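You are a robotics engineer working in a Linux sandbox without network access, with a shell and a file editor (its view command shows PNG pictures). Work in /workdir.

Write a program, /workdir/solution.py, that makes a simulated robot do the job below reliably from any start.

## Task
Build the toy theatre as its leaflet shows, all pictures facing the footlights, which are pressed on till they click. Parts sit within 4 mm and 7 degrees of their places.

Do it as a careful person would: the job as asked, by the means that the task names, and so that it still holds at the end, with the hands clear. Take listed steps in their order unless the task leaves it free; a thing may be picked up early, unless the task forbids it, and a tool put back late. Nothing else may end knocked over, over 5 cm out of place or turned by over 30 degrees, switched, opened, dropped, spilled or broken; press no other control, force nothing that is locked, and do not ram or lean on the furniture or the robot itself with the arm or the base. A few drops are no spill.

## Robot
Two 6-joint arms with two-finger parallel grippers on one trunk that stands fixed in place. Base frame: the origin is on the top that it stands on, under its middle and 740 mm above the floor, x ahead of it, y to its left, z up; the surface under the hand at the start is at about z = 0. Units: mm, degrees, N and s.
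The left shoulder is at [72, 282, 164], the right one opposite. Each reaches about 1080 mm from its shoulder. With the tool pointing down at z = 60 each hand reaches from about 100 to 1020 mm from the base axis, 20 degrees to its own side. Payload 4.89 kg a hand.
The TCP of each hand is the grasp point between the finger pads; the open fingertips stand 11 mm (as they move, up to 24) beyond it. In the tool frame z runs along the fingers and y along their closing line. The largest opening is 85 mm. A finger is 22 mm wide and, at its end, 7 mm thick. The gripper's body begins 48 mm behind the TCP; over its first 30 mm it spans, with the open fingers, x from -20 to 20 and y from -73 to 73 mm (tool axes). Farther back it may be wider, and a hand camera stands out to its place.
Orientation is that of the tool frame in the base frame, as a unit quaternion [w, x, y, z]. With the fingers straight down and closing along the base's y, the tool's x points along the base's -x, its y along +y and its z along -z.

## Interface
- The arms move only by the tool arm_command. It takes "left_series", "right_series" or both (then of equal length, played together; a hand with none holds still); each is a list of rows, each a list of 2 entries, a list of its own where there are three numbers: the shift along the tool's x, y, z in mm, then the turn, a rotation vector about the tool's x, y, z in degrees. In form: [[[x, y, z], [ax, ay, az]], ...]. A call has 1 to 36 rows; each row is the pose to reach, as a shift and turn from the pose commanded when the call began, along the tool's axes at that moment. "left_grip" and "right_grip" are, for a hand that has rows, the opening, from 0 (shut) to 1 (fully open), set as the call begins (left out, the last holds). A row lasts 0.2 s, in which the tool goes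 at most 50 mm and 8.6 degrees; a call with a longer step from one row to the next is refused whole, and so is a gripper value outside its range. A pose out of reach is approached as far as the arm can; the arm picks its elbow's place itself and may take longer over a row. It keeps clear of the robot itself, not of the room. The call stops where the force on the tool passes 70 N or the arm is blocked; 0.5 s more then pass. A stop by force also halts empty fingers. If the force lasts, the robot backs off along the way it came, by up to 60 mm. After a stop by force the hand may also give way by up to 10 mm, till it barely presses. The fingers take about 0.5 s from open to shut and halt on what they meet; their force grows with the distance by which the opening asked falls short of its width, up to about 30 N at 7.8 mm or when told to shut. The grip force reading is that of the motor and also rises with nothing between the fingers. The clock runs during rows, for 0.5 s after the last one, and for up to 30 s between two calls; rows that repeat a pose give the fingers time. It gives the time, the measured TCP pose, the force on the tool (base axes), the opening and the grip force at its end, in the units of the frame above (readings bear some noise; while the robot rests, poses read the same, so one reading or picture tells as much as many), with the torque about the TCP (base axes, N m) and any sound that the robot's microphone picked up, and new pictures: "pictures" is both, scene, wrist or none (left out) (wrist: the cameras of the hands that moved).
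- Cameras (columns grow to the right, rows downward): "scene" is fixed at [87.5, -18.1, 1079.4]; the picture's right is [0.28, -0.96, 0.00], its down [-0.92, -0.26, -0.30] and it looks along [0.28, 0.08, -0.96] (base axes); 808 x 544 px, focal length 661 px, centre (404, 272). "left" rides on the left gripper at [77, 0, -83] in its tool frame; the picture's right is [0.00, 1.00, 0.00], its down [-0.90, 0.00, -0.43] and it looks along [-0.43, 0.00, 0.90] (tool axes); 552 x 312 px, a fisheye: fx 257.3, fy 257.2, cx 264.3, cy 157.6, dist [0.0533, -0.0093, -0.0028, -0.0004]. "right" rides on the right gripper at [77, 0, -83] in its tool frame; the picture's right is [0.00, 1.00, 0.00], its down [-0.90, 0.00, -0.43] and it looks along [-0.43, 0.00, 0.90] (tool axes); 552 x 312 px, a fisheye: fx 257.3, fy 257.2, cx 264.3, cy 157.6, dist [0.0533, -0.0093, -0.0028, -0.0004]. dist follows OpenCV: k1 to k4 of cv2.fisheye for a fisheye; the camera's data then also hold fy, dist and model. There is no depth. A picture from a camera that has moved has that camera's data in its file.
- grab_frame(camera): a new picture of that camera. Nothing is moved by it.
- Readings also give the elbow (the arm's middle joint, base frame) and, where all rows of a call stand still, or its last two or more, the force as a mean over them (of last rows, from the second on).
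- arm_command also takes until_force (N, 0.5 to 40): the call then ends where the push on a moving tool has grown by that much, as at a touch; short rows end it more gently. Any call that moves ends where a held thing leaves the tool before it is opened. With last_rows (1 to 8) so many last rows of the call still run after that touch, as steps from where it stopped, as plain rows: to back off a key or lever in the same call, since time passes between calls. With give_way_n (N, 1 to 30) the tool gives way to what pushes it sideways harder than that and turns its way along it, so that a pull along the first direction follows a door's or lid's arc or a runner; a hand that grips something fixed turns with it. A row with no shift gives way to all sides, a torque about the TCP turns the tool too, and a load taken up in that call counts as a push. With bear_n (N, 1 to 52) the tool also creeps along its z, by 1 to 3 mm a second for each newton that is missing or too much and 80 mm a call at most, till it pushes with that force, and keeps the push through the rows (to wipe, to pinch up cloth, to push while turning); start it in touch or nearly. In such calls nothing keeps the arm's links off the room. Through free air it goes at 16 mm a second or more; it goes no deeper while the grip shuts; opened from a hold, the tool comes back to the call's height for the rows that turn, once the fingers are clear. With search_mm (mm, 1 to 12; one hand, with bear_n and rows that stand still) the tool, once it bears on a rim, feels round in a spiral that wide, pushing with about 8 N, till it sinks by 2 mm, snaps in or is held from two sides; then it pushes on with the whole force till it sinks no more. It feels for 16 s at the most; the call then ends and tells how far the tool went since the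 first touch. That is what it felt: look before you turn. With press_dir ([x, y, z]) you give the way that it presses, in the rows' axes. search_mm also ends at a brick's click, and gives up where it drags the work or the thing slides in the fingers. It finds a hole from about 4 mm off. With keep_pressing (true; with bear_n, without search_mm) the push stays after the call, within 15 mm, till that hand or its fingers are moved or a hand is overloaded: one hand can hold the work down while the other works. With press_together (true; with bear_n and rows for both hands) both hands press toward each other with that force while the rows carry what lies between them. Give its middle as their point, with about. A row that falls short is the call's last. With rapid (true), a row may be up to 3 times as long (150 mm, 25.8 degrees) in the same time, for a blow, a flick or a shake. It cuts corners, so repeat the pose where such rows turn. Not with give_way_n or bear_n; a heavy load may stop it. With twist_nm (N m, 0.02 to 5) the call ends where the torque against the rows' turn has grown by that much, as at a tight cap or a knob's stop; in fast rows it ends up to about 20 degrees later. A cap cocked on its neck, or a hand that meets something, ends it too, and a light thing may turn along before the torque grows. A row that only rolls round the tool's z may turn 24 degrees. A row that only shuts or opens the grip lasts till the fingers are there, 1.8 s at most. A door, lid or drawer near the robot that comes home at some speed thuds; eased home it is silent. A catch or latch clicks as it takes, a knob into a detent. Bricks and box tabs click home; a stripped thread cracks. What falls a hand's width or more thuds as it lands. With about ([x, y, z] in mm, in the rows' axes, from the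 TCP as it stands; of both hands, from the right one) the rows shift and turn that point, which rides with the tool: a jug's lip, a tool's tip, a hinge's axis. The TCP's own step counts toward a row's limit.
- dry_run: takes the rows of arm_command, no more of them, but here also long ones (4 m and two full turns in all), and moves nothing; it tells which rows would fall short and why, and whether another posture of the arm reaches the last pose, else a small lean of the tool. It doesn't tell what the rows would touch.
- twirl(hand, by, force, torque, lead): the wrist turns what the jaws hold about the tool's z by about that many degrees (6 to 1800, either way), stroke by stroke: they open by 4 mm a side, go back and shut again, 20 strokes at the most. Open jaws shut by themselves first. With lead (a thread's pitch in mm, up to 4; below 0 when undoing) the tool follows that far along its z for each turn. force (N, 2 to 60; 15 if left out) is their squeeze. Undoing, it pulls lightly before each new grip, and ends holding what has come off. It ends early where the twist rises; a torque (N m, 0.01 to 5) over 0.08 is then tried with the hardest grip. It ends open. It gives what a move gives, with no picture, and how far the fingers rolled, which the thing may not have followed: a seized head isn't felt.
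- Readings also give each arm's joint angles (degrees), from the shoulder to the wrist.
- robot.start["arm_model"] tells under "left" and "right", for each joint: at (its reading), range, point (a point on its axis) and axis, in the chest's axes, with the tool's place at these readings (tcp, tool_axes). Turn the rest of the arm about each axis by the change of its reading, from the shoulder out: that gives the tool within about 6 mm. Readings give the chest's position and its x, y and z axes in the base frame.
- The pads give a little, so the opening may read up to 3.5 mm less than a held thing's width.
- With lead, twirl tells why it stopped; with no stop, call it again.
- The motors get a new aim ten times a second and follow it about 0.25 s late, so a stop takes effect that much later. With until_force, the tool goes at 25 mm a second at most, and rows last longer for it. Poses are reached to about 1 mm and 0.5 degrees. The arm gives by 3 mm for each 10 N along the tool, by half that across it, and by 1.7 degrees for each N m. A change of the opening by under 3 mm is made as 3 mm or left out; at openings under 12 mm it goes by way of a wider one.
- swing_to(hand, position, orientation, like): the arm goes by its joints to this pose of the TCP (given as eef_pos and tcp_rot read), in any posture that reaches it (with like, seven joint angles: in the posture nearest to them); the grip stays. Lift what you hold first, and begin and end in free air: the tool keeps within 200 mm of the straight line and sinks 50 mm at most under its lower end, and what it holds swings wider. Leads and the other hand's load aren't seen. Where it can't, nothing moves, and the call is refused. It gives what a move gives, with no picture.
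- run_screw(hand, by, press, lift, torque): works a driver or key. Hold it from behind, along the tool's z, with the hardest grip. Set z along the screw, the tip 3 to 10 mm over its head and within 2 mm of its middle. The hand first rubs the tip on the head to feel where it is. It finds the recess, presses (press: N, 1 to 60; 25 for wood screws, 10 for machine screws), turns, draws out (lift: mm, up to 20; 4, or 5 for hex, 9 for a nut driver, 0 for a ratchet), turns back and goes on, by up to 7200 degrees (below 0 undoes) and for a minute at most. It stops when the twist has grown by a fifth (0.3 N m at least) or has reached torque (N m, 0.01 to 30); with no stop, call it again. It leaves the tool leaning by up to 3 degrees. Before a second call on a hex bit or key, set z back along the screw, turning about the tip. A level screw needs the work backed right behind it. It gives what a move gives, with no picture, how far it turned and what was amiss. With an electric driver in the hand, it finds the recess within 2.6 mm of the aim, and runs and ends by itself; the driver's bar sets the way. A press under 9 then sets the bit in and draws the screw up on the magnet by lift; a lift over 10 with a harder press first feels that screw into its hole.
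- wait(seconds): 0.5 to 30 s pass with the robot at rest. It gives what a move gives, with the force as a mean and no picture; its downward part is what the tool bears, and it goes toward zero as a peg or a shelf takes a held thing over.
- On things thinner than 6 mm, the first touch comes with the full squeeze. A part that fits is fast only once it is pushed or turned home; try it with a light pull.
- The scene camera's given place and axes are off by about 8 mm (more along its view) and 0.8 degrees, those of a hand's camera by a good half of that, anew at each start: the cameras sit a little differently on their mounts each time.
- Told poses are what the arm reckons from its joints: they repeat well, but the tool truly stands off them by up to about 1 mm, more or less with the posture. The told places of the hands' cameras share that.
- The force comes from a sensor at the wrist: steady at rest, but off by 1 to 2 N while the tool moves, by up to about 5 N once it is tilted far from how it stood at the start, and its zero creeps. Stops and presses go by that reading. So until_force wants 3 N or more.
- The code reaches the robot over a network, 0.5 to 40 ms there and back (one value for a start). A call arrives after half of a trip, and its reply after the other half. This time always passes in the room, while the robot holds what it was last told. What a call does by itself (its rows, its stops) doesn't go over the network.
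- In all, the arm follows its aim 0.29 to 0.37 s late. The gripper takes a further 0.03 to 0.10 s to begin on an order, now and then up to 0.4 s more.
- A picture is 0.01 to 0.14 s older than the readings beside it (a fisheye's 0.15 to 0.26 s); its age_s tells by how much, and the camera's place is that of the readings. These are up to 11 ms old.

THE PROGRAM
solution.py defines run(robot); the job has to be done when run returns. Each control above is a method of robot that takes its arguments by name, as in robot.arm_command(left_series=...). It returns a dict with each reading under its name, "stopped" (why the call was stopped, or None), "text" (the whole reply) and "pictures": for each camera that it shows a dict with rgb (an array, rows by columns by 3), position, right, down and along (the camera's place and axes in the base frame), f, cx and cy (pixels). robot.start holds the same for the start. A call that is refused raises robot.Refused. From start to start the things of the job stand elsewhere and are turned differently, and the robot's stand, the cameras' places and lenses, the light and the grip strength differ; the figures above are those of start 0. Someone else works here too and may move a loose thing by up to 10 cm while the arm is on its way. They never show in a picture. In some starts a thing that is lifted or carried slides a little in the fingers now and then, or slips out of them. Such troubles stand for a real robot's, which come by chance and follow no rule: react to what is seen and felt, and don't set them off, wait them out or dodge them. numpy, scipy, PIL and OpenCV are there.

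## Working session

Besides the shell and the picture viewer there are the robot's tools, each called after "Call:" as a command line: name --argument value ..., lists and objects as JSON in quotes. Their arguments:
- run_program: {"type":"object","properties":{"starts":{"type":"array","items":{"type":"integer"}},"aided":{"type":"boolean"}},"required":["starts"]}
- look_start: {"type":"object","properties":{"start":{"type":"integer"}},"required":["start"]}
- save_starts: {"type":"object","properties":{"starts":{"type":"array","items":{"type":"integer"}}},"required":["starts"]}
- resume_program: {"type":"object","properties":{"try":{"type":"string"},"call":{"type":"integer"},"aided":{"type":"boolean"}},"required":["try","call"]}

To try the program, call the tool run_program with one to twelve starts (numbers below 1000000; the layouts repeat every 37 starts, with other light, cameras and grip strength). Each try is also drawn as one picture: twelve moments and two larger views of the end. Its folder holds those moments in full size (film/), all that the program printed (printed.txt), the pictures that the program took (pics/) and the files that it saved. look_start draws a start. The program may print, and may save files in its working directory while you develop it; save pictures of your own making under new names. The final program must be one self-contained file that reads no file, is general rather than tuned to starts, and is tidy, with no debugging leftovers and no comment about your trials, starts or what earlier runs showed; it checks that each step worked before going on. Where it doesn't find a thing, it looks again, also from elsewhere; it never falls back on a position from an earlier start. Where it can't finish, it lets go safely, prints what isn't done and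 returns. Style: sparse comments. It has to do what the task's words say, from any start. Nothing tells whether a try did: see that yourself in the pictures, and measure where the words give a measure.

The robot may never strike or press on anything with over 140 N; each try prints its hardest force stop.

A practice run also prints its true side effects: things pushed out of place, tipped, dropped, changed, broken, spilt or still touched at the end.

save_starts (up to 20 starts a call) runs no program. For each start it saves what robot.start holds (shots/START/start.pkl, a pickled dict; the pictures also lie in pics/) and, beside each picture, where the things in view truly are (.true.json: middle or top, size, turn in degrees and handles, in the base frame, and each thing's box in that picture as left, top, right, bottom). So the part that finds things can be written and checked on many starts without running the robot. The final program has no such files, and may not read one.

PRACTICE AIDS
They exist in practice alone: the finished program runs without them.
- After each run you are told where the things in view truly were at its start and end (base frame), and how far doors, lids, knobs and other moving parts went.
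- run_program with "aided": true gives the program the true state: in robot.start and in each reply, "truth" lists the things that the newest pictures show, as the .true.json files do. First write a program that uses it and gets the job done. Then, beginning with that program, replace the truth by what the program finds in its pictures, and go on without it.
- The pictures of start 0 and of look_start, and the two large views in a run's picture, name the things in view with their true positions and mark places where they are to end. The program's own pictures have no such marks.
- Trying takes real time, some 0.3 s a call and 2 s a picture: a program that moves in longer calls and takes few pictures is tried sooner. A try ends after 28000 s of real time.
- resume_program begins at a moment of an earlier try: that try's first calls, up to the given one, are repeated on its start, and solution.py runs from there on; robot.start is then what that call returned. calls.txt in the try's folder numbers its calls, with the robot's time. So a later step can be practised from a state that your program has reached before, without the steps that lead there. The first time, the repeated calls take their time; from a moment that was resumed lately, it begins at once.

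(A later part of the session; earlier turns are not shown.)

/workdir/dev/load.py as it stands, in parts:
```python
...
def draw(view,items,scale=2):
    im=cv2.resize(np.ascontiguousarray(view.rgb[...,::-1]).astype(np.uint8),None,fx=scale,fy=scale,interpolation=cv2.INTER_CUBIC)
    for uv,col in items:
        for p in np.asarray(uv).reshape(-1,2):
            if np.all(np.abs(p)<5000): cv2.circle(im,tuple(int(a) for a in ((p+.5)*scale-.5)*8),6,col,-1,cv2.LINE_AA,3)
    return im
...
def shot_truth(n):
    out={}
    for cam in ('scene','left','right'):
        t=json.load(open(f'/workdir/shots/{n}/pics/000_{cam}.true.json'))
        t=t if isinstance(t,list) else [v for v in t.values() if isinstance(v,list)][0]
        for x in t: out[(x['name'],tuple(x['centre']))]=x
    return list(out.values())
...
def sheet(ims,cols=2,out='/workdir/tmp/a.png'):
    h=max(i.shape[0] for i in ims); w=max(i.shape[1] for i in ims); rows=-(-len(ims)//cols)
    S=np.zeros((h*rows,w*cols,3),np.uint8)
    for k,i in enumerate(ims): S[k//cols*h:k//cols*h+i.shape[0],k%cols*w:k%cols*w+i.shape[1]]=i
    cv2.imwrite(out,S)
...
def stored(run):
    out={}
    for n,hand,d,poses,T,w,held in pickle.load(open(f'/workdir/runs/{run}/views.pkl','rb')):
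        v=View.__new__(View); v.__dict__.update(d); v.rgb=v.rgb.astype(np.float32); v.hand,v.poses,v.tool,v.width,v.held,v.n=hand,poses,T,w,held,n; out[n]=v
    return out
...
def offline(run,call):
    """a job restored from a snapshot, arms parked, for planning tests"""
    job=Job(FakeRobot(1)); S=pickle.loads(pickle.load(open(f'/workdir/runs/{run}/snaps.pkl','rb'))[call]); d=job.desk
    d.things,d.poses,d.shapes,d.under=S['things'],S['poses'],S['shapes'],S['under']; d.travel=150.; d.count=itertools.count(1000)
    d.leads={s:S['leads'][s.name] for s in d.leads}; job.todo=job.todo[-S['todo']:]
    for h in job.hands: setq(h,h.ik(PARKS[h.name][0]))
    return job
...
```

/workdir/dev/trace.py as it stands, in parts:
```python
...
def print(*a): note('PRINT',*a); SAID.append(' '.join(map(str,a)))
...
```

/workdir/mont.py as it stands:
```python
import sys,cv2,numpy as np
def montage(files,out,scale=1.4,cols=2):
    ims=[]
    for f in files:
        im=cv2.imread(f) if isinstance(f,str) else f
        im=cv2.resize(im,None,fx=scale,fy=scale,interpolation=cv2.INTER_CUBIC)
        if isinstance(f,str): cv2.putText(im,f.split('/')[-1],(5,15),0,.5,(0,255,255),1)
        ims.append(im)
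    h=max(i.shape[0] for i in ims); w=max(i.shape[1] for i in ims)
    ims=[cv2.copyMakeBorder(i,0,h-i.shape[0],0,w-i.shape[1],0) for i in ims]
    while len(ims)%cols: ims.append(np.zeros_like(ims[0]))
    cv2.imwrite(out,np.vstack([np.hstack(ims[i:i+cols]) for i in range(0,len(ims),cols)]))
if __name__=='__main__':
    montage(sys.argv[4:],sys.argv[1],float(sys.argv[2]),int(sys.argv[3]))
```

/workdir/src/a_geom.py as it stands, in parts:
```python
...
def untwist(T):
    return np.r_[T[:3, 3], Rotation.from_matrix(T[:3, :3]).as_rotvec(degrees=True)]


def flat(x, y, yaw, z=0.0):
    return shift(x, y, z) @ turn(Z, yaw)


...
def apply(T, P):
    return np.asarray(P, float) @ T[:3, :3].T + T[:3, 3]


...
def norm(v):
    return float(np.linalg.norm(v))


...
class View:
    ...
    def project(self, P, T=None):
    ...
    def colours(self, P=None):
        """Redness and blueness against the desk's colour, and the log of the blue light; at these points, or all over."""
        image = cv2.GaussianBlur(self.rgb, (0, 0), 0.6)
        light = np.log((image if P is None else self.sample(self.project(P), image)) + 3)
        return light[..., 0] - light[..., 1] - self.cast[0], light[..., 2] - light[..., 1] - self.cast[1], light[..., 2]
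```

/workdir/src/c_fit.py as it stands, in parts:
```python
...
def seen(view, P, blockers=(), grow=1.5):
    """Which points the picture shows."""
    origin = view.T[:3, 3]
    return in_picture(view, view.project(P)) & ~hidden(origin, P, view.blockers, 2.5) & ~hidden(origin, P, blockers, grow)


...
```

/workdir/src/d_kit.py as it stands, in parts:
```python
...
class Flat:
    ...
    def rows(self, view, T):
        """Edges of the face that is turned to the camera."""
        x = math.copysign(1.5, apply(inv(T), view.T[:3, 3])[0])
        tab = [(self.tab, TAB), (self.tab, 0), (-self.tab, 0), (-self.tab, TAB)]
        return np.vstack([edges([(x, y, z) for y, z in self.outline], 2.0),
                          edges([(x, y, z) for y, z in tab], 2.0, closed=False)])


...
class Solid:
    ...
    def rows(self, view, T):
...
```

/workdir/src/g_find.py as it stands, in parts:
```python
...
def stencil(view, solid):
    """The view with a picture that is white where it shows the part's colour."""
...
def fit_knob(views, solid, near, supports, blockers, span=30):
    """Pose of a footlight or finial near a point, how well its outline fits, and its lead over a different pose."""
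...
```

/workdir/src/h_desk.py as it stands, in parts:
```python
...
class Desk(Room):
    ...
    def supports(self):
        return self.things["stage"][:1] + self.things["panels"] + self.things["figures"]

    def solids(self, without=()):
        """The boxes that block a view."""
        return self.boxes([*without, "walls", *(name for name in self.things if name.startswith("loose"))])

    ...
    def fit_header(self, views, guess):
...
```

View /workdir/tmp/a.png

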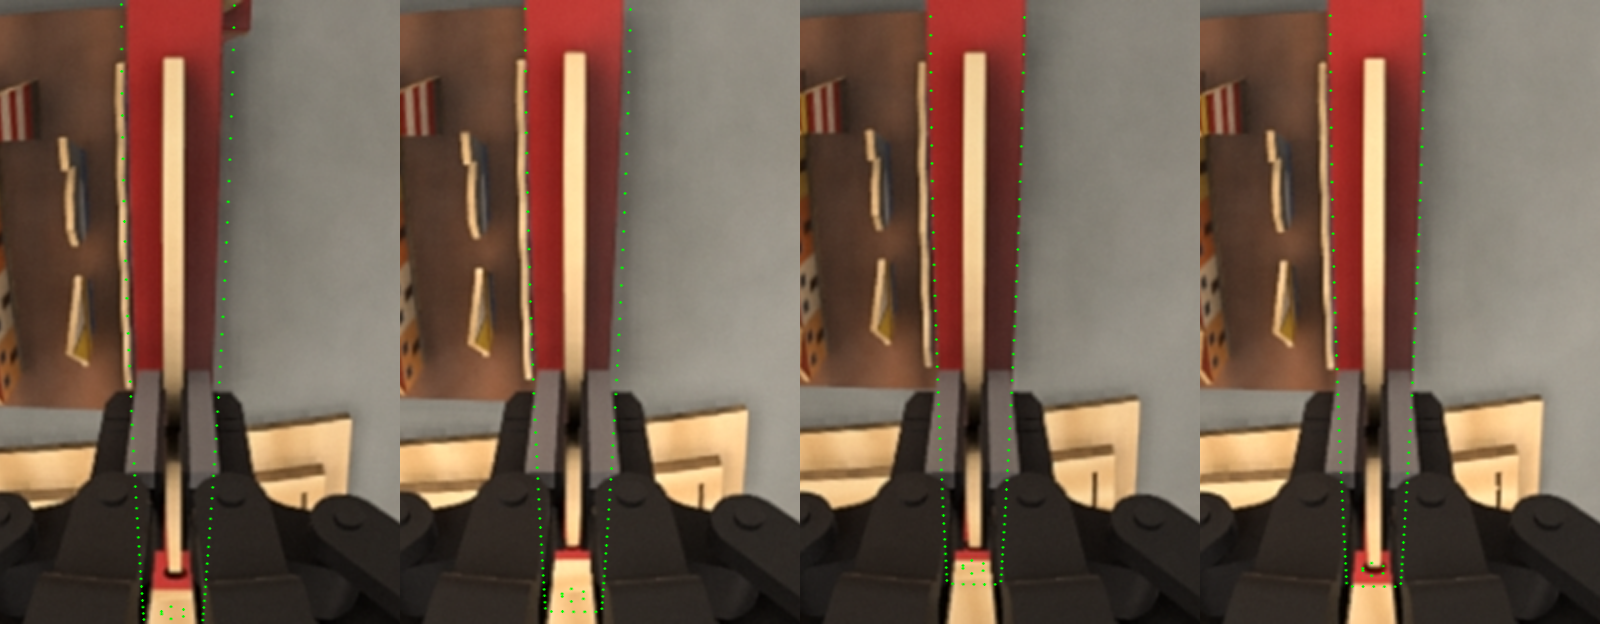

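```bash
cd /workdir && cat > dev/show.sh <<'EOF'
#!/bin/bash
# show.sh RUN FROM TO
sed -n "/^$2 t/,/^$3 t/p" /workdir/runs/$1/calls.log | sed -E "s/'(left|right)_series': '([0-9]+r) [^']*'/\1\2/; s/ M\[[^]]*\]//; s/the force on the tool changed.*/FC/; s/'press_dir[^]]*\]//; s/ t[0-9.]+ arm_//; s/'pictures': 'wrist'/P/; s/'(left|right)_grip': ([0-9.]{3,4})[0-9]*/g\2/; s/'until_force': /uf/; s/stopped in row [0-9]+ \([a-z ]*\)://; s/ F\[[^]]*, ([^],]*)\]/ F\1/" | cut -c1-${4:-150}
EOF
chmod +x dev/show.sh; dev/show.sh 018_start4 289 345 | grep -v "^[0-9]* {[a-z]*1r}"
```

```text
289 {right13r} -> [400.0, -279.9, 300.9] w15.8 F-0.1 
290 {left16r, P} -> [466.0, 246.4, 94.8] w14.0 F1.2 
291 {left8r, P} -> [493.2, 235.6, 94.6] w14.0 F1.6 
# fit_knob 2v finial [466.  208.   15.5] => [T(467.5,195.7,7.7|y90.2 t88) 0.86 0.33]
# find finial => [T(467.5,195.7,7.7|y94.2 t88) loose finial 18]
292 {left14r, g0.50, P} -> [471.2, 211.1, 54.4] w42.8 F1.1 
# refine 1v T(467.5,195.7,7.7|y94.2 t88) => [T(467.4,195.4,7.7|y94.2 t88) 0.99]
# agreement 1v finial => 0.86
# > take left loose finial 18 T(470.3,210.9,24.7|y-0.0 t180)
294 {left6r, uf8} -> [470.4, 210.9, 24.8] w42.8 F1.1 
296 {left4r, g0.0} -> [470.4, 210.7, 24.9] w31.3 F1.0 
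297 {left4r} -> [470.3, 210.7, 60.5] w31.3 F-0.1 
# > set_aside left finial 0
298 {left22r} -> [417.0, 350.0, 83.3] w31.3 F0.6 
299 {left7r} -> [394.3, 379.4, 63.7] w31.3 F0.5 
300 {left33r, uf3} -> [394.9, 379.6, 46.5] w31.3 F1.3  FC
#    err [109.0, 173.3, -103.7, 43.2, 80.0, -44.4]
301 {left4r, g0.55} -> [394.9, 379.6, 46.5] w47.2 F0.7 
302 {left3r} -> [394.5, 379.2, 91.1] w47.2 F0.7 
303 {left7r, P} -> [396.3, 381.6, 100.3] w47.2 F-0.2 
304 {left14r, P} -> [398.8, 383.7, 100.2] w47.2 F-0.1 
# fit_knob 2v finial [398.53 381.66  38.5 ] => [T(392.8,395.7,31.6|y122.6 t91) 0.50 0.09]
305 {left21r} -> [397.6, 380.2, 99.2] w47.2 F0.1 
306 {left5r, P} -> [398.4, 379.3, 100.2] w47.2 F0.7 
# fit_knob 3v finial [398.53 381.66  38.5 ] => [T(392.0,394.6,29.8|y-66.3 t85) 0.52 0.16]
307 {left14r, P} -> [400.4, 381.8, 100.5] w47.2 F0.7 
# fit_knob 4v finial [398.53 381.66  38.5 ] => [T(391.8,394.4,29.9|y-66.4 t85) 0.51 0.13]
# leads fo:(614,544)0.48,(700,576)0.25,(568,336)0.24,(598,450)0.24,(624,422)0.21,(648,578)0.20 fi:(186,474)0.83,(484,-374)0.15,(488,-390)0.13,(399,382
308 {left12r, P} -> [224.0, 474.2, 95.7] w47.2 F2.2 
309 {left8r, P} -> [212.7, 500.9, 95.2] w47.2 F1.5 
# fit_knob 2v finial [186.  474.   15.5] => [T(186.0,472.6,-0.1|y-0.0 t0) 0.92 0.60]
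# find finial => [T(186.0,472.6,-0.1|y9.1 t0) loose finial 23]
310 {left22r, g0.32} -> [241.8, 485.2, 152.6] w28.1 F2.5 
311 {left16r, g0.32, P} -> [195.1, 467.4, 56.3] w28.1 F3.0 
# refine 1v T(186.0,472.6,-0.1|y9.1 t0) => [T(186.3,472.9,-0.1|y9.1 t0) 1.00]
# agreement 1v finial => 0.94
# > take left loose finial 23 T(195.3,467.7,26.2|y150.0 t135)
313 {left7r, uf8} -> [195.3, 467.6, 26.7] w28.1 F3.1 
315 {left4r, g0.0} -> [195.2, 467.6, 26.7] w16.6 F3.1 
316 {left5r} -> [195.3, 467.6, 62.1] w16.6 F2.0 
# > set_aside left finial 45
317 {left11r} -> [408.3, 384.9, 65.9] w16.6 F3.7 
318 {left33r, uf3} -> [408.1, 384.5, 65.2] w16.6 F3.9  FC
#    err [118.1, 158.1, -94.6, 0.1, -0.0, 68.6]
319 {left4r, g0.38} -> [408.1, 384.6, 65.1] w32.4 F3.1 
320 {left3r} -> [407.7, 384.3, 110.0] w32.4 F2.7 
321 {left9r, P} -> [394.9, 379.2, 126.5] w32.4 F0.5 
322 {left14r, P} -> [399.1, 382.8, 126.3] w32.4 F0.1 
# fit_knob 2v finial [399.11 379.35  38.5 ] => [T(392.3,395.5,32.6|y128.9 t94) 0.66 0.11]
323 {left22r} -> [399.2, 375.8, 126.6] w32.4 F0.7 
324 {left4r, P} -> [398.8, 374.9, 126.7] w32.4 F0.4 
# fit_knob 3v finial [399.11 379.35  38.5 ] => [T(385.6,364.9,30.8|y49.0 t89) 0.51 0.04]
325 {left14r, P} -> [403.1, 379.3, 126.6] w32.4 F0.3 
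# fit_knob 4v finial [399.11 379.35  38.5 ] => [T(385.9,364.8,30.0|y44.5 t86) 0.49 0.01]
# leads fo:(614,544)0.48,(700,576)0.25,(568,336)0.24,(598,450)0.24,(624,422)0.21,(648,578)0.20 fi:(484,-374)0.15,(488,-390)0.13,(202,460)0.60,(174,482
326 {left21r} -> [383.3, 365.9, 103.4] w32.4 F0.5 
327 {left5r, P} -> [379.5, 364.5, 100.9] w32.4 F0.0 
328 {left14r, P} -> [381.8, 366.2, 100.4] w32.4 F0.4 
# fit_knob 2v finial [382.  364.   38.5] => [T(384.1,366.8,30.3|y23.1 t86) 0.50 0.03]
329 {left21r} -> [380.7, 363.2, 99.5] w32.4 F0.4 
330 {left5r, P} -> [381.4, 362.1, 100.1] w32.4 F0.5 
# fit_knob 3v finial [382.  364.   38.5] => [T(384.0,367.1,30.4|y23.0 t86) 0.49 0.06]
331 {left14r, P} -> [384.3, 363.9, 100.2] w32.4 F0.9 
# fit_knob 4v finial [382.  364.   38.5] => [T(398.5,372.8,30.5|y-156.5 t88) 0.46 0.02]
# leads fo:(614,544)0.48,(700,576)0.25,(568,336)0.24,(598,450)0.24,(624,422)0.21,(648,578)0.20 fi:(484,-374)0.15,(488,-390)0.13,(202,460)0.60,(174,482
332 {left11r, P} -> [239.9, 459.8, 96.3] w32.4 F1.1 
333 {left8r, P} -> [229.2, 487.1, 95.7] w32.4 F1.7 
# fit_knob 2v finial [202.  460.   15.5] => [T(202.0,460.0,0.0|y0.0 t0) 0.06 0.01]
# leads fo:(614,544)0.48,(700,576)0.25,(568,336)0.24,(598,450)0.24,(624,422)0.21,(648,578)0.20 fi:(484,-374)0.15,(488,-390)0.13,(174,482)0.59,(410,222
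334 {left8r, P} -> [212.4, 481.6, 95.4] w32.4 F2.3 
335 {left8r, P} -> [200.8, 508.7, 95.8] w32.4 F1.7 
# fit_knob 2v finial [174.  482.   15.5] => [T(174.0,482.1,-0.0|y-0.0 t0) 0.07 0.01]
# leads fo:(614,544)0.48,(700,576)0.25,(568,336)0.24,(598,450)0.24,(624,422)0.21,(648,578)0.20 fi:(484,-374)0.15,(488,-390)0.13,(410,222)0.13,(399,379
336 {left23r} -> [335.4, 444.0, 191.5] w32.4 F1.7 
337 {left10r, P} -> [379.4, 379.5, 204.0] w32.4 F0.7 
# leads fo:(614,544)0.48,(700,576)0.25,(568,336)0.24,(598,450)0.24,(624,422)0.21,(648,578)0.20 fi:(484,-374)0.15,(488,-390)0.13,(410,222)0.13,(399,379
338 {left3r, P} -> [366.5, 347.9, 203.9] w32.4 F0.8 
# leads fo:(614,544)0.48,(700,576)0.25,(568,336)0.24,(598,450)0.24,(624,422)0.21,(648,578)0.20 fi:(484,-374)0.15,(488,-390)0.13,(410,222)0.13,(399,379
339 {left8r, P} -> [366.6, 573.2, 204.1] w32.4 F1.0 
# leads fo:(614,544)0.48,(700,576)0.25,(568,336)0.24,(598,450)0.24,(624,422)0.21,(648,578)0.20 fi:(484,-374)0.15,(488,-390)0.13,(410,222)0.13,(399,379
340 {left9r, P} -> [389.5, 402.4, 100.2] w32.4 F0.7 
341 {left14r, P} -> [391.8, 404.4, 100.0] w32.4 F0.6 
# fit_knob 2v finial [392.  402.   38.5] => [T(391.9,395.5,32.0|y127.2 t92) 0.69 0.10]
342 {left21r} -> [391.1, 400.4, 99.2] w32.4 F0.0 
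343 {left5r, P} -> [392.1, 399.8, 100.0] w32.4 F0.9 
# fit_knob 3v finial [392.  402.   38.5] => [T(392.0,395.3,32.0|y127.2 t93) 0.65 0.15]
344 {left14r, P} -> [394.2, 401.9, 101.0] w32.4 F0.8 
# fit_knob 4v finial [392.  402.   38.5] => [T(392.0,395.2,32.2|y129.7 t94) 0.63 0.16]
# find finial => [T(392.0,395.2,30.7|y-51.5 t88) loose finial 36]
345 {left9r, g0.32, P} -> [405.5, 379.3, 80.5] w28.4 F0.6 
```

```bash
cd /workdir && dev/show.sh 018_start4 345 352 | grep -v "^[0-9]* {[a-z]*1r}"; echo; dev/show.sh 018_start7 322 385 | grep -v "^[0-9]* {[a-z]*1r}\|leads\|refine\|^[0-9]* {[a-z]*[0-9]*r, P}\|^[0-9]* {[a-z]*[0-9]*r}"; cat > dev/v3.py <<'EOF'
exec(open('/workdir/dev/load.py').read())
ims=[]
for a in sys.argv[1:]:
    run,ns,p=a.split(':'); V=stored(run); p=np.array(eval(p),float)
    for n in map(int,ns.split(',')):
        v=V[n]; u,w=v.project(p).astype(int); im=np.pad(v.rgb,((70,70),(70,70),(0,0)))[w:w+140,u:u+140]
        ims.append(cv2.resize(im[...,::-1].astype(np.uint8),None,fx=2.5,fy=2.5,interpolation=cv2.INTER_CUBIC))
sheet(ims,4)
EOF
rm -f tmp/a.png; python dev/v3.py 018_start4:290,303,304,345:395,380,30 018_start4:291:467,210,8
```

```text
345 {left9r, g0.32, P} -> [405.5, 379.3, 80.5] w28.4 F0.6 
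# refine 1v T(392.0,395.2,30.7|y-51.5 t88) => [T(391.8,395.4,30.7|y-51.5 t88) 0.55]
# agreement 1v finial => 0.46
# > take left loose finial 36 T(404.9,378.9,50.8|y-51.5 t160)
347 {left6r, uf8} -> [404.7, 378.9, 62.7] w28.4 F2.7  FC
# PRINT finial 1: the fingers meet something on the way down
# > back_off
348 {left3r, uf20} -> [404.6, 378.8, 107.5] w28.4 F1.4 
349 {left20r, P} -> [389.5, 395.5, 100.4] w28.4 F-0.4 
350 {left14r, P} -> [392.0, 397.4, 99.7] w28.4 F1.2 
# fit_knob 2v finial [392.02 395.18  38.5 ] => [T(392.1,395.5,31.8|y125.7 t91) 0.63 0.00]
351 {left21r} -> [390.5, 393.9, 99.0] w28.4 F0.3 
352 {left5r, P} -> [392.0, 393.3, 100.1] w28.4 F0.3 

# fit_knob 2v finial [226.  480.   15.5] => [T(225.1,480.6,0.2|y0.0 t0) 0.89 0.57]
# find finial => [T(225.2,480.5,0.2|y-11.1 t0) loose finial 17]
326 {left11r, g0.32, P} -> [226.7, 481.5, 57.9] w28.1 F-0.3 
# agreement 1v finial => 0.18
# PRINT finial 1: it is not where it was
# > back_off
327 {left4r, uf20} -> [226.9, 481.1, 102.7] w28.1 F-0.5 
# fit_knob 2v finial [225.22 480.54  15.5 ] => [T(211.5,453.4,7.4|y-179.7 t86) 0.30 0.01]
# fit_knob 2v finial [186.  334.   15.5] => [T(184.2,334.4,0.2|y0.0 t1) 0.93 0.63]
# find finial => [T(184.4,334.2,0.2|y-54.1 t0) loose finial 23]
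334 {left25r, g0.32, P} -> [195.5, 340.4, 53.6] w28.1 F-0.8 
# agreement 1v finial => 0.83
# > take left loose finial 23 T(195.8,340.7,23.3|y-150.0 t120)
336 {left7r, uf8} -> [196.3, 340.7, 22.8] w28.1 F-1.1 
338 {left4r, g0.0} -> [196.3, 340.7, 22.8] w16.6 F-1.3 
# > set_aside left finial 60
341 {left31r, uf3} -> [412.4, 280.2, 45.1] w16.6 F1.1  FC
#    err [143.9, 145.7, -110.5, 0.1, -0.2, -84.9]
342 {left4r, g0.38} -> [412.4, 280.2, 45.1] w32.6 F0.7 
# fit_knob 2v finial [399.19 280.22  38.5 ] => [T(398.8,279.8,22.2|y-0.0 t1) 0.92 0.76]
# find finial => [T(398.8,280.1,22.2|y85.1 t0) loose finial 25]
346 {left14r, g0.32, P} -> [398.7, 280.3, 77.7] w28.5 F0.8 
# agreement 1v finial => 0.87
# > take left loose finial 25 T(399.0,280.1,47.9|y-180.0 t180)
348 {left6r, uf8} -> [399.1, 280.4, 48.1] w28.5 F0.1 
350 {left4r, g0.0} -> [399.1, 280.4, 48.2] w16.3 F0.1 
# PRINT finial 1: it has slipped out of the left hand
# > back_off
352 {left4r, uf20} -> [398.6, 280.3, 129.0] w0.0 F0.2 
# fit_knob 2v finial [172.  324.   15.5] => [T(172.0,324.0,0.0|y0.0 t0) 0.05 0.01]
# fit_knob 2v finial [178.  458.   15.5] => [T(184.5,451.0,0.6|y-0.0 t1) 0.91 0.50]
# find finial => [T(184.4,451.2,0.6|y118.4 t0) loose finial 28]
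357 {left13r, g0.32, P} -> [190.6, 450.8, 58.4] w28.1 F0.2 
# agreement 1v finial => 0.84
# > take left loose finial 28 T(190.5,451.2,28.6|y-0.0 t150)
359 {left6r, uf8} -> [190.7, 451.0, 28.9] w28.1 F0.3 
361 {left4r, g0.0} -> [190.7, 451.0, 29.0] w16.3 F0.5 
# > set_aside left finial -30
364 {left36r, uf3} -> [394.7, 276.7, 73.6] w16.3 F0.3  FC
#    err [144.8, 145.2, -87.8, -0.1, -0.3, -32.4]
365 {left4r, g0.37} -> [393.7, 276.9, 73.6] w31.8 F0.6 
# fit_knob 2v finial [400.15 279.76  38.5 ] => [T(398.7,280.6,30.8|y45.6 t89) 0.83 0.47]
# find finial => [T(398.7,280.6,30.6|y42.5 t88) loose finial 30]
369 {left9r, g0.32, P} -> [413.5, 295.4, 80.7] w28.1 F-0.4 
# agreement 1v finial => 0.83
# > take left loose finial 30 T(414.6,294.9,50.8|y42.5 t160)
371 {left7r, uf8} -> [414.2, 294.6, 51.1] w28.1 F-0.1 
373 {left4r, g0.0} -> [414.1, 294.6, 51.2] w16.6 F0.0 
# > set_aside left finial 65
376 {left31r, uf3} -> [418.4, 279.7, 46.2] w16.6 F1.5  FC
#    err [144.2, 145.2, -108.9, -4.1, 0.1, 179.0]
377 {left4r, g0.38} -> [418.4, 279.7, 46.2] w32.6 F0.6 
# fit_knob 2v finial [398.84 279.78  38.5 ] => [T(400.2,279.6,22.2|y0.0 t1) 0.88 0.42]
# find finial => [T(400.0,279.8,22.2|y139.5 t0) loose finial 32]
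381 {left14r, g0.32, P} -> [399.9, 280.2, 78.1] w28.5 F1.1 
# agreement 1v finial => 0.90
# > take left loose finial 32 T(400.0,279.7,47.9|y180.0 t180)
383 {left7r, uf8} -> [400.3, 280.0, 60.8] w28.5 F2.3  FC
# PRINT finial 1: the fingers meet something on the way down
# > back_off
384 {left4r, uf20} -> [399.7, 280.0, 105.8] w28.5 F-0.5 Traceback (most recent call last):
  File "/workdir/dev/v3.py", line 7, in <module>
    ims.append(cv2.resize(im[...,::-1].astype(np.uint8),None,fx=2.5,fy=2.5,interpolation=cv2.INTER_CUBIC))
               ~~~~~~~~~~^^^^^^^^^^^^^^^^^^^^^^^^^^^^^^^^^^^^^^^^^^^^^^^^^^^^^^^^^^^^^^^^^^^^^^^^^^^^^^^^
cv2.error: OpenCV(4.12.0) /io/opencv/modules/imgproc/src/resize.cpp:4208: error: (-215:Assertion failed) !ssize.empty() in function 'resize'
```

```bash
cd /workdir && rm -f tmp/a.png; python dev/v3.py 018_start4:303,304,306,345:395,380,30 018_start4:290,291:467,210,8 018_start7:379,381:400,280,35; python - <<'EOF'
exec(open('/workdir/dev/load.py').read())
import re
vals=[]
for f in sorted(glob.glob('runs/018_start*/calls.log')):
    L=open(f).read().split('\n'); cur=''
    for i,l in enumerate(L):
        if l.startswith('# SNAP'): cur=l[7:].split(' at')[0]
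        if l.startswith('# refine') and not L[i-1].startswith('# refine') and L[i+1].startswith('# refine'):
            s=[float(x.split()[-1][:-1]) for x in L[i:i+3] if x.startswith('# refine')]
            if 'T(' in l and ',0.0|' in l: vals.append((min(s[1:]),s[0],f.split('/')[1][9:],cur,l.split()[3][:14]))
vals.sort(); print(len(vals),np.percentile([v[0] for v in vals],[5,10,25,50]))
seen_=set()
for v in vals:
    if v[0]<.66 and v[2:4] not in seen_: print(v); seen_.add(v[2:4])
EOF
```

```text
464 [0.43 0.71 0.84 0.95]
(0.14, 0.27, '26', 'finial 2', 'T(347.3,28.9,0')
(0.36, 0.71, '24', 'sky', 'T(397.6,339.1,')
(0.38, 0.81, '0', 'sky', 'T(397.7,439.8,')
(0.49, 0.83, '18', 'sky', 'T(296.4,389.8,')
(0.52, 0.87, '31', 'sky', 'T(397.3,339.9,')
(0.54, 0.8, '15', 'hills', 'T(397.6,439.2,')
(0.59, 0.83, '26', 'finial 1', 'T(348.8,28.9,0')
```

View /workdir/tmp/a.png

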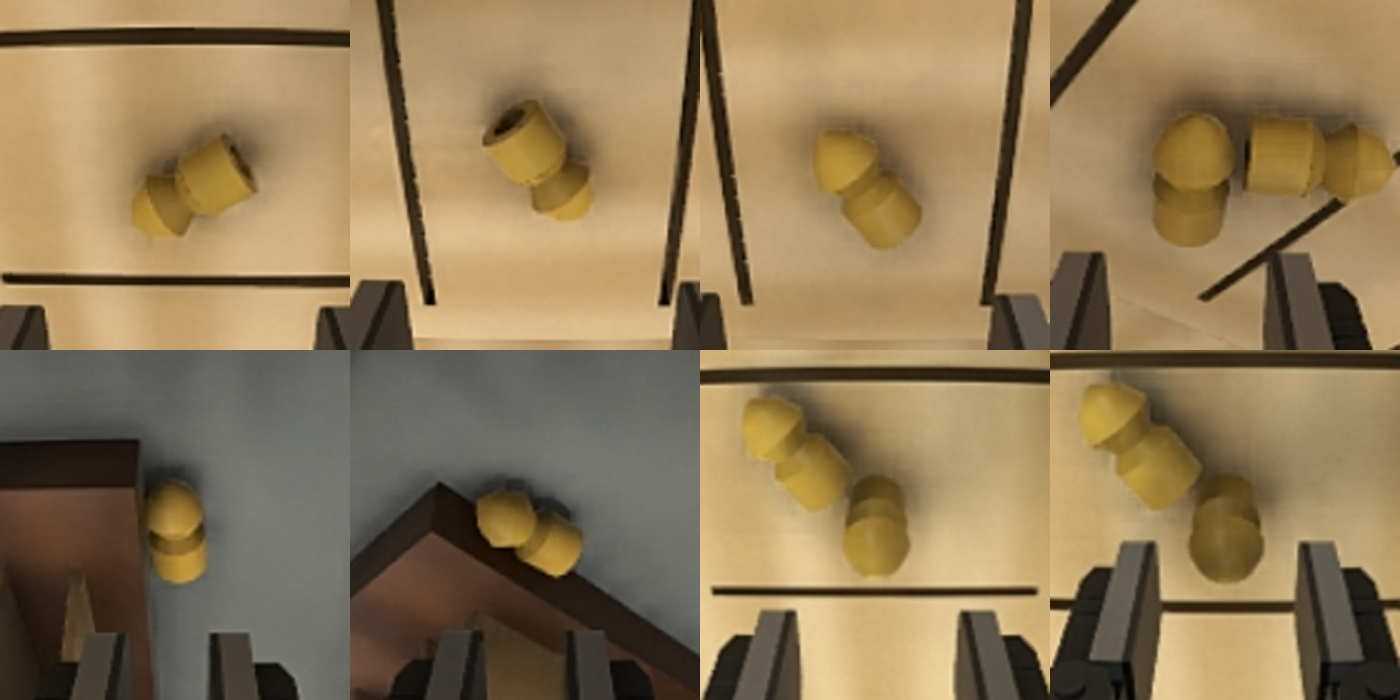

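```bash
cd /workdir && dev/show.sh 018_start4 262 288 | grep -v "^[0-9]* {[a-z]*1r}\|leads\|refine" | head -40; cat > dev/x12.py <<'EOF'
exec(open('/workdir/dev/load.py').read())
V=stored('018_start4'); job=offline('018_start4',288); d=job.desk
views=[V[303],V[304],V[306],V[307]]
T,fit,lead=fit_knob(views[:2],FINIAL,np.array([398.5,381.7,38.5]),d.supports(),d.solids()); print(T[:3,3],T[:3,2],fit,lead)
ims=[]
for v in views:
    u,w=v.project(apply(T,(0,0,15))).astype(int)
    for im in (draw(v,[(v.project(apply(T,FINIAL.rows(v,T)[:,:3])),(0,255,0))],4),draw(stencil(v,FINIAL),[],4)):
        ims.append(im[4*w-160:4*w+160,4*u-160:4*u+160])
    print(np.round([c for c in v.colours(np.array([apply(T,(0,0,8)),apply(T,(0,0,8))+(25,25,-7)]))],2).tolist())
sheet(ims,4)
EOF
rm -f tmp/a.png; python dev/x12.py
```

```text
262 {right16r, P} -> [655.7, -199.3, 115.5] w31.7 F-0.3 
263 {right8r, P} -> [659.8, -215.1, 115.0] w31.7 F-0.6 
# fit_header 2v T(675.0,-203.0,0.0|y172.0 t0) => [T(681.3,-203.4,-2.1|y172.3 t0) 0.95]
# painted_side 2v => -1.00
# find header => [T(681.3,-203.4,-2.1|y-7.7 t0) loose header 17]
264 {right20r, g0.21, P} -> [676.5, -211.7, 92.3] w17.6 F-0.2 
# > take right loose header 17 T(675.6,-212.0,37.9|y86.6 t154)
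266 {right11r, uf8} -> [676.3, -212.1, 38.6] w17.6 F-0.5 
268 {right4r, g0.0} -> [676.2, -212.2, 38.6] w4.0 F-0.1 
269 {right4r} -> [675.4, -212.1, 73.9] w4.0 F-0.7 
# > insert right header
# NOWAY right T(322.7,112.1,201.1|y90.6 t156)
# NOWAY right T(282.7,112.1,201.1|y90.6 t156)
# NOWAY right T(282.7,112.1,201.0|y90.6 t156)
# NOWAY right T(282.7,112.1,200.8|y90.6 t156)
# PRINT header: the right hand finds no clear way
# > back_off
270 {right3r, uf20} -> [675.0, -212.0, 118.6] w4.0 F-1.3 
#    err [396.9, -329.7, -46.7, -0.8, -9.7, -8.3]
# > insert right header
# NOWAY right T(322.7,112.1,201.1|y90.6 t156)
# NOWAY right T(282.7,112.1,201.1|y90.6 t156)
# NOWAY right T(282.7,112.1,201.0|y90.6 t156)
# NOWAY right T(282.7,112.1,200.8|y90.6 t156)
# PRINT header: the right hand finds no clear way
# > back_off
271 {right3r, uf20} -> [675.0, -212.0, 163.7] w4.0 F-1.0 
#    err [396.9, -329.7, -1.6, -0.8, -9.7, -8.3]
# > insert right header
# NOWAY right T(322.7,112.1,201.1|y90.6 t156)
# NOWAY right T(282.7,112.1,201.1|y90.6 t156)
# NOWAY right T(282.7,112.1,201.0|y90.6 t156)
# NOWAY right T(282.7,112.1,200.8|y90.6 t156)
# PRINT header: the right hand finds no clear way
# > back_off
272 {right3r, uf20} -> [675.0, -211.9, 208.7] w4.0 F-1.7 
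#    err [396.9, -329.6, 43.4, -0.8, -9.7, -8.3]
# > insert right header
# NOWAY right T(322.7,112.1,201.1|y90.6 t156)
# NOWAY right T(282.7,112.1,201.1|y90.6 t156)
[392.60213311 395.65064205  31.70251342] [ 0.46573887 -0.88463632 -0.02249195] 0.5010908982554859 0.11338461407640299
[[0.26, 0.18], [-0.8, -0.25], [4.08, 4.91]]
[[0.26, 0.18], [-0.83, -0.27], [4.02, 4.74]]
[[0.26, 0.19], [-0.76, -0.26], [4.07, 4.79]]
[[0.26, 0.18], [-0.81, -0.25], [3.99, 4.8]]
```

View /workdir/tmp/a.png

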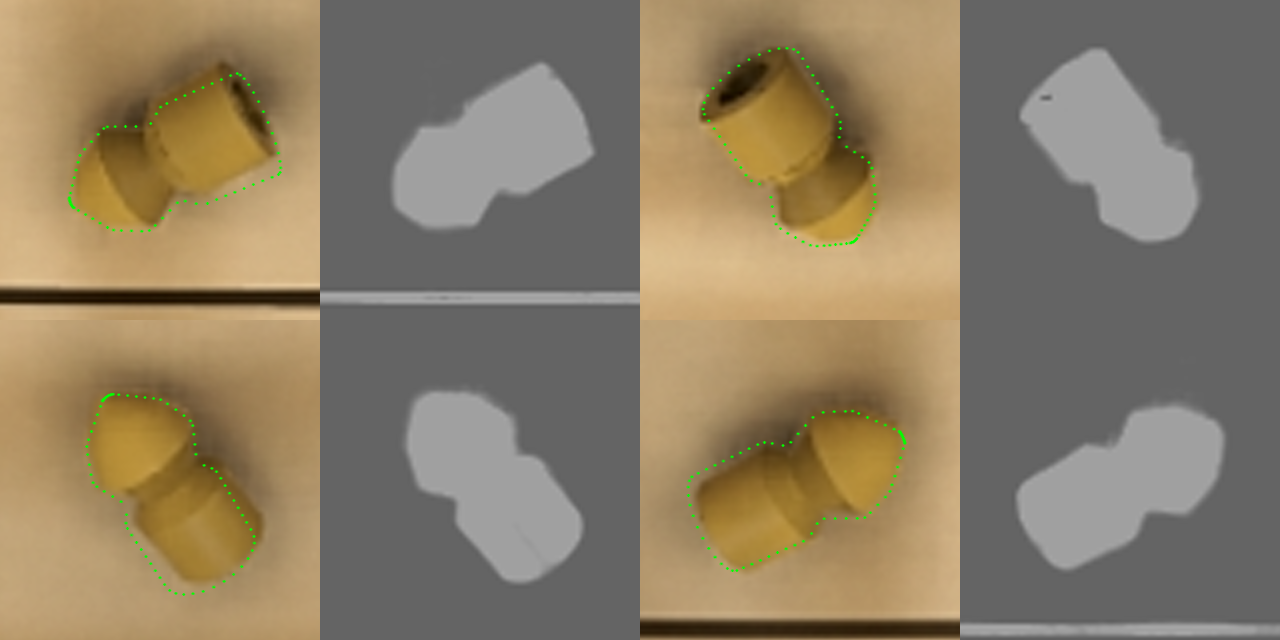

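```bash
cd /workdir && grep -n "leads\|SNAP header\|fit_header\|find header\|SNAP finial 1" runs/018_start18/calls.log | sed 's/fo:.* he:/he:/; s/ => \[T.*) / /' | awk '/SNAP header/{p=1} NR==1||p' | cut -c1-130 | head -24; grep -h -m1 "leads" runs/018_start*/calls.log | sed 's/fo:.* he:/he:/' | paste -sd' '
```

```text
36:# leads he:(231,-291)0.52
717:# SNAP header at call 315
721:# fit_header 2v T(231.0,-291.0,0.0|y4.0 t0) 0.58]
725:# fit_header 3v T(231.0,-291.0,0.0|y4.0 t0) 0.53]
729:# fit_header 4v T(231.0,-291.0,0.0|y4.0 t0) 0.42]
732:# leads he:(231,-291)-1.00
735:# leads he:(231,-291)-1.00
739:# leads he:(231,-291)-1.00
742:# leads he:(231,-291)-1.00
746:# leads he:(231,-291)-1.00
749:# leads he:(231,-291)-1.00,(315,49)0.52
753:# fit_header 2v T(315.0,49.0,0.0|y176.0 t0) 0.57]
757:# fit_header 3v T(315.0,49.0,0.0|y176.0 t0) 0.36]
760:# leads he:(231,-291)-1.00,(315,49)-1.00,(511,-519)0.44
764:# leads he:(231,-291)-1.00,(315,49)-1.00,(511,-519)-1.00,(319,-27)0.35
768:# fit_header 2v T(319.0,-27.0,0.0|y8.0 t0) 0.19]
771:# leads he:(231,-291)-1.00,(315,49)-1.00,(511,-519)-1.00,(319,-27)-1.00
774:# leads he:(231,-291)-1.00,(315,49)-1.00,(511,-519)-1.00,(319,-27)-1.00,(427,153)0.43
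779:# fit_header 2v T(427.0,153.0,0.0|y0.0 t0) 0.18]
782:# leads he:(231,-291)-1.00,(315,49)-1.00,(511,-519)-1.00,(319,-27)-1.00,(427,153)-1.00
786:# leads he:(231,-291)-1.00,(315,49)-1.00,(511,-519)-1.00,(319,-27)-1.00,(427,153)-1.00,(323,73)0.39
790:# fit_header 2v T(323.0,73.0,0.0|y0.0 t0) 0.57]
793:# leads he:(231,-291)-1.00,(315,49)-1.00,(511,-519)-1.00,(319,-27)-1.00,(427,153)-1.00,(323,73)-1.00,(23,189)0.39
798:# fit_header 2v T(23.0,189.0,0.0|y92.0 t0) 0.06]
# leads he:(227,-11)0.59 # leads he:(343,-191)0.45 # leads he:(231,-291)0.52 # leads he:(235,-299)0.58 # leads he:(239,-339)0.55 # leads he:(559,-295)0.58 # leads he:(675,-203)0.48 # leads he:(271,-367)0.62
```

```bash
cd /workdir && sed -n '717,730p' runs/018_start18/calls.log | cut -c1-110 | grep -v "^#.*leads"; grep "find header" -B3 runs/018_start18/calls.log | cut -c1-120;  cat > dev/x13.py <<'EOF'
exec(open('/workdir/dev/load.py').read())
V=stored('018_start18'); job=offline('018_start18',315); d=job.desk
ns=[n for n in V if 315<n<326][:4]; views=[V[n] for n in ns]; print(ns)
T,share=d.fit_header(views[:2],flat(231,-291,4)); print(untwist(T).round(1),share, d.poses['figures'][:2,3])
ims=[]
for v in views:
    rows=HEADER.rows(v,T); P=apply(T,rows[:,:3]); ims.append(draw(v,[(v.project(P[seen(v,P,d.solids())][::2]),(0,255,0))],1.5))
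sheet(ims,2)
EOF
rm -f tmp/a.png; python dev/x13.py
```

```text
# SNAP header at call 315
316 t776.0 arm_ {'right_series': '21r [185.7, -191.3, 26.1, 6.5, 4.0, 162.4]'} -> [308.5, -201.5, 161.1] w32.1
317 t778.9 arm_ {'right_series': '11r [-54.4, -77.0, 53.4, 2.0, -1.1, 54.0]', 'pictures': 'wrist'} -> [244.2, 
318 t782.5 arm_ {'right_series': '14r [-19.9, -20.1, 2.1, -10.2, 0.0, -89.4]', 'pictures': 'wrist'} -> [215.6,
# fit_header 2v T(231.0,-291.0,0.0|y4.0 t0) => [T(229.8,-293.5,8.1|y2.5 t2) 0.58]
# painted_side 2v => -1.00
319 t788.3 arm_ {'right_series': '21r [-38.5, 0.2, -30.8, -15.4, 3.7, -156.9]'} -> [242.1, -300.3, 150.4] w32.
320 t790.0 arm_ {'right_series': '5r [7.6, -3.3, 34.2, 0.2, -1.6, -22.5]', 'pictures': 'wrist'} -> [245.8, -30
# fit_header 3v T(231.0,-291.0,0.0|y4.0 t0) => [T(229.5,-293.6,7.2|y2.3 t1) 0.53]
# painted_side 3v => -0.93
321 t796.1 arm_ {'right_series': '21r [-27.6, -9.4, -30.4, 9.7, 7.7, 161.0]'} -> [234.6, -281.5, 149.3] w32.1 
322 t799.0 arm_ {'right_series': '11r [8.0, 10.4, 32.8, -0.4, -3.7, 63.9]', 'pictures': 'wrist'} -> [229.1, -2
# fit_header 4v T(231.0,-291.0,0.0|y4.0 t0) => [T(229.6,-293.5,7.7|y2.5 t1) 0.42]
# painted_side 4v => -1.00
392 t1096.9 arm_ {'right_series': '16r [2.8, -9.5, 14.6, 0.1, -4.4, -108.1]', 'pictures': 'wrist'} -> [237.0, -293.3, 11
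# fit_header 2v T(223.0,-279.0,0.0|y0.0 t0) => [T(226.8,-293.4,7.9|y0.6 t0) 0.89]
# painted_side 2v => -1.00
# find header => [T(226.8,-293.4,7.9|y-179.4 t0) loose header 39]
[317, 318, 320, 322]
[ 229.8 -293.5    8.1   -0.3    1.6    2.5] 0.5760869565217391 [ 276.51854093 -211.7010913 ]
```

View /workdir/tmp/a.png

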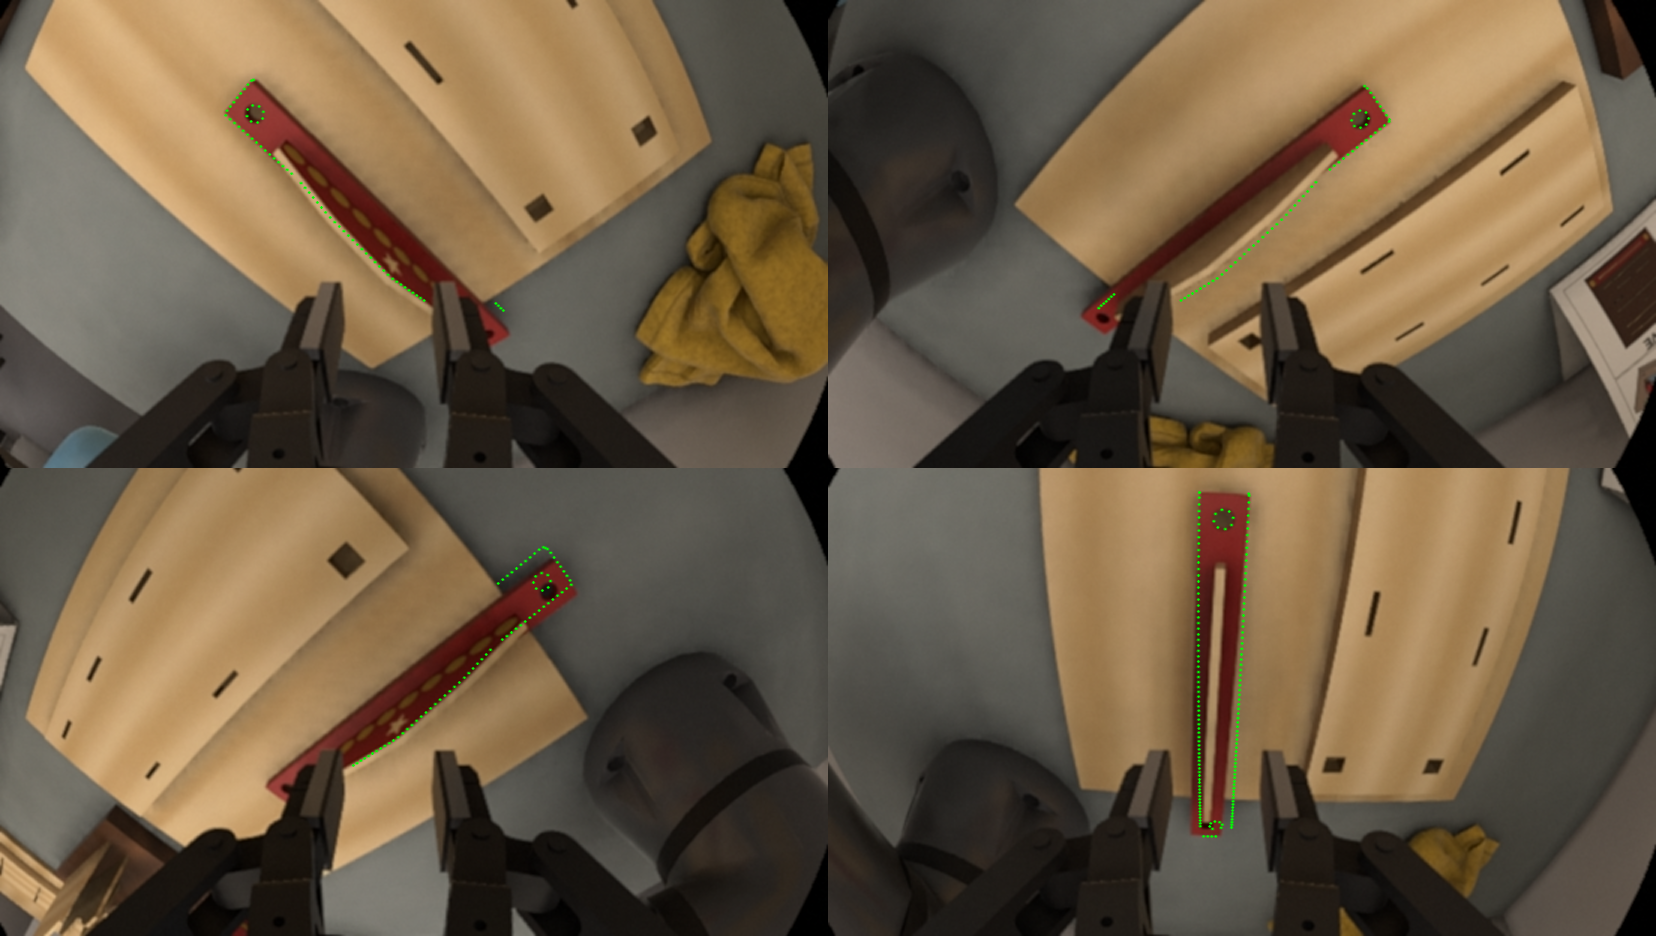

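```bash
cd /workdir && grep -h "fit_knob" runs/01[3-8]*/calls.log | awk '{print $4, int($(NF-1)*20)/20}' | sort | uniq -c | awk '{a[$2]=a[$2]" "$3":"$1} END{for(k in a)print k,a[k]}'; grep "fit_knob" runs/01[3-8]*/calls.log | awk '$(NF-1)>0.28 && $(NF-1)<0.72' | grep -v 018_start4 | sed 's/runs\///; s/\/calls.log:# fit_knob//; s/\[[^]]*\] => //' | head -30; grep -h "^DRY" runs/018*/calls.log | sed -E 's/[0-9.]+/N/g' | cut -c1-250 | sort | uniq -c | sort -rn | head -5
```

```text
footlight  0.05:1 0.15:2 0.2:1 0.35:1 0.45:1 0.7:2 0.75:4 0.8:18 0.85:39 0.9:32 0.95:5
finial  0.05:3 0.2:3 0.25:4 0.3:5 0.35:6 0.4:2 0.45:8 0.5:6 0.55:4 0.6:10 0.65:4 0.7:1 0.75:2 0.8:13 0.85:16 0.9:16 0.95:1
013_start21 2v footlight [T(624.6,543.1,8.2|y-44.8 t92) 0.37 0.09]
014_start17 2v finial [T(386.2,-379.2,23.0|y-0.0 t1) 0.31 0.14]
014_start17 2v finial [T(485.1,346.5,17.6|y-178.1 t91) 0.43 0.13]
014_start17 3v finial [T(485.1,346.4,17.6|y-178.1 t91) 0.36 0.17]
014_start17 2v finial [T(649.4,463.2,0.0|y-0.0 t2) 0.36 0.02]
014_start17 2v finial [T(641.8,452.6,8.2|y43.5 t89) 0.36 0.02]
014_start17 2v finial [T(504.9,353.1,16.9|y-157.5 t88) 0.32 0.03]
014_start17 2v finial [T(385.8,-375.7,23.1|y-0.0 t2) 0.36 0.11]
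014_start17 2v finial [T(464.8,-400.5,29.8|y112.2 t84) 0.31 0.04]
014_start17 2v finial [T(455.7,-382.4,23.0|y-0.0 t1) 0.33 0.06]
014_start17 2v finial [T(517.2,-488.3,8.0|y44.8 t88) 0.42 0.02]
014_start17 3v finial [T(526.6,-485.9,8.7|y-66.3 t91) 0.48 0.06]
014_start17 4v finial [T(505.2,-478.7,7.0|y22.6 t86) 0.35 0.00]
014_start17 2v finial [T(434.2,-609.5,7.4|y135.9 t86) 0.49 0.02]
014_start17 2v finial [T(555.4,-486.0,9.5|y-109.8 t93) 0.50 0.01]
014_start17 3v finial [T(572.0,-481.2,6.9|y178.8 t84) 0.45 0.02]
014_start17 2v finial [T(603.1,-491.3,8.2|y157.9 t89) 0.48 0.03]
014_start17 2v finial [T(451.8,-384.0,17.0|y0.1 t88) 0.37 0.07]
018_start31 2v footlight [T(293.7,487.2,17.2|y88.8 t93) 0.49 0.08]
018_start7 2v finial [T(211.5,453.4,7.4|y-179.7 t86) 0.30 0.01]
     17 DRY right hand would fall short: row N, N, N, N, N (row N: the arm would meet the other arm; short by N mm and N degrees; no clear posture reaches the last pose from here)
      9 DRY right hand would fall short: row N, N (row N: the arm would meet the robot's body; short by N mm and N degrees; no clear posture reaches the last pose from here)
      6 DRY right hand would fall short: row N, N, N (row N: the arm would meet the robot's body; short by N mm and N degrees; no clear posture reaches the last pose from here; it does with the tool turned by [-N, N, N] degrees about the base axes)
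      6 DRY right hand would fall short: row N, N (row N: the arm would meet the robot's body; short by N mm and N degrees; no clear posture reaches the last pose from here; it does with the tool turned by [N, -N, -N] degrees about the base axes)
      6 DRY left hand would fall short: row N, N (row N: the arm would meet the robot's body; short by N mm and N degrees; no clear posture reaches the last pose from here; it does with the tool turned by [N, -N, -N] degrees about the base axes)
```

```bash
cd /workdir && grep -n "fit_knob 2v finial \[6[45]" -B3 runs/014_start17/calls.log | cut -c1-140 | sed 's/arm_.*->//' ; python - <<'EOF'
exec(open('/workdir/dev/load.py').read())
print([ (x['name'],x['centre'],x.get('size')) for x in shot_truth(17) if 'finial' in x['name'] or 'cloth' in x['name'] or 'towel' in x['name']])
V=stored('014_start17'); p=np.array([654,462,15.])
print([(n,round(norm(v.T[:3,3]-p))) for n,v in V.items() if seen(v,p[None])[0] and norm(v.T[:3,3]-p)<400])
EOF
```

```text
579-# leads fo:(610,446)0.39,(558,240)0.31,(666,476)0.29,(84,500)0.26,(612,388)0.20,(598,344)0.19 fi:(392,-354)0.14,(456,-358)0.13,(486,-490
580-295 t822.2  [648.0, 465.8, 77.3] w25.7 F[0.8, 0.
581-296 t825.9  [650.1, 467.8, 77.6] w25.7 F[0.9, 0.1,
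582:# fit_knob 2v finial [650.  466.   15.5] => [T(641.8,452.6,8.2|y43.5 t89) 0.36 0.02]
[('finial', [218.0, 298.0, 16.0], [17.0, 17.0, 31.0]), ('finial', [654.0, 462.0, 17.0], [17.0, 17.0, 31.0])]
[(267, 370), (269, 315), (286, 298), (293, 177), (294, 177), (295, 169), (296, 170), (310, 341)]
```

```bash
cd /workdir && rm -f tmp/a.png; python dev/v3.py 014_start17:267,269,286,310,293,294,295,296:654,462,15
```

```text
(no output)
```

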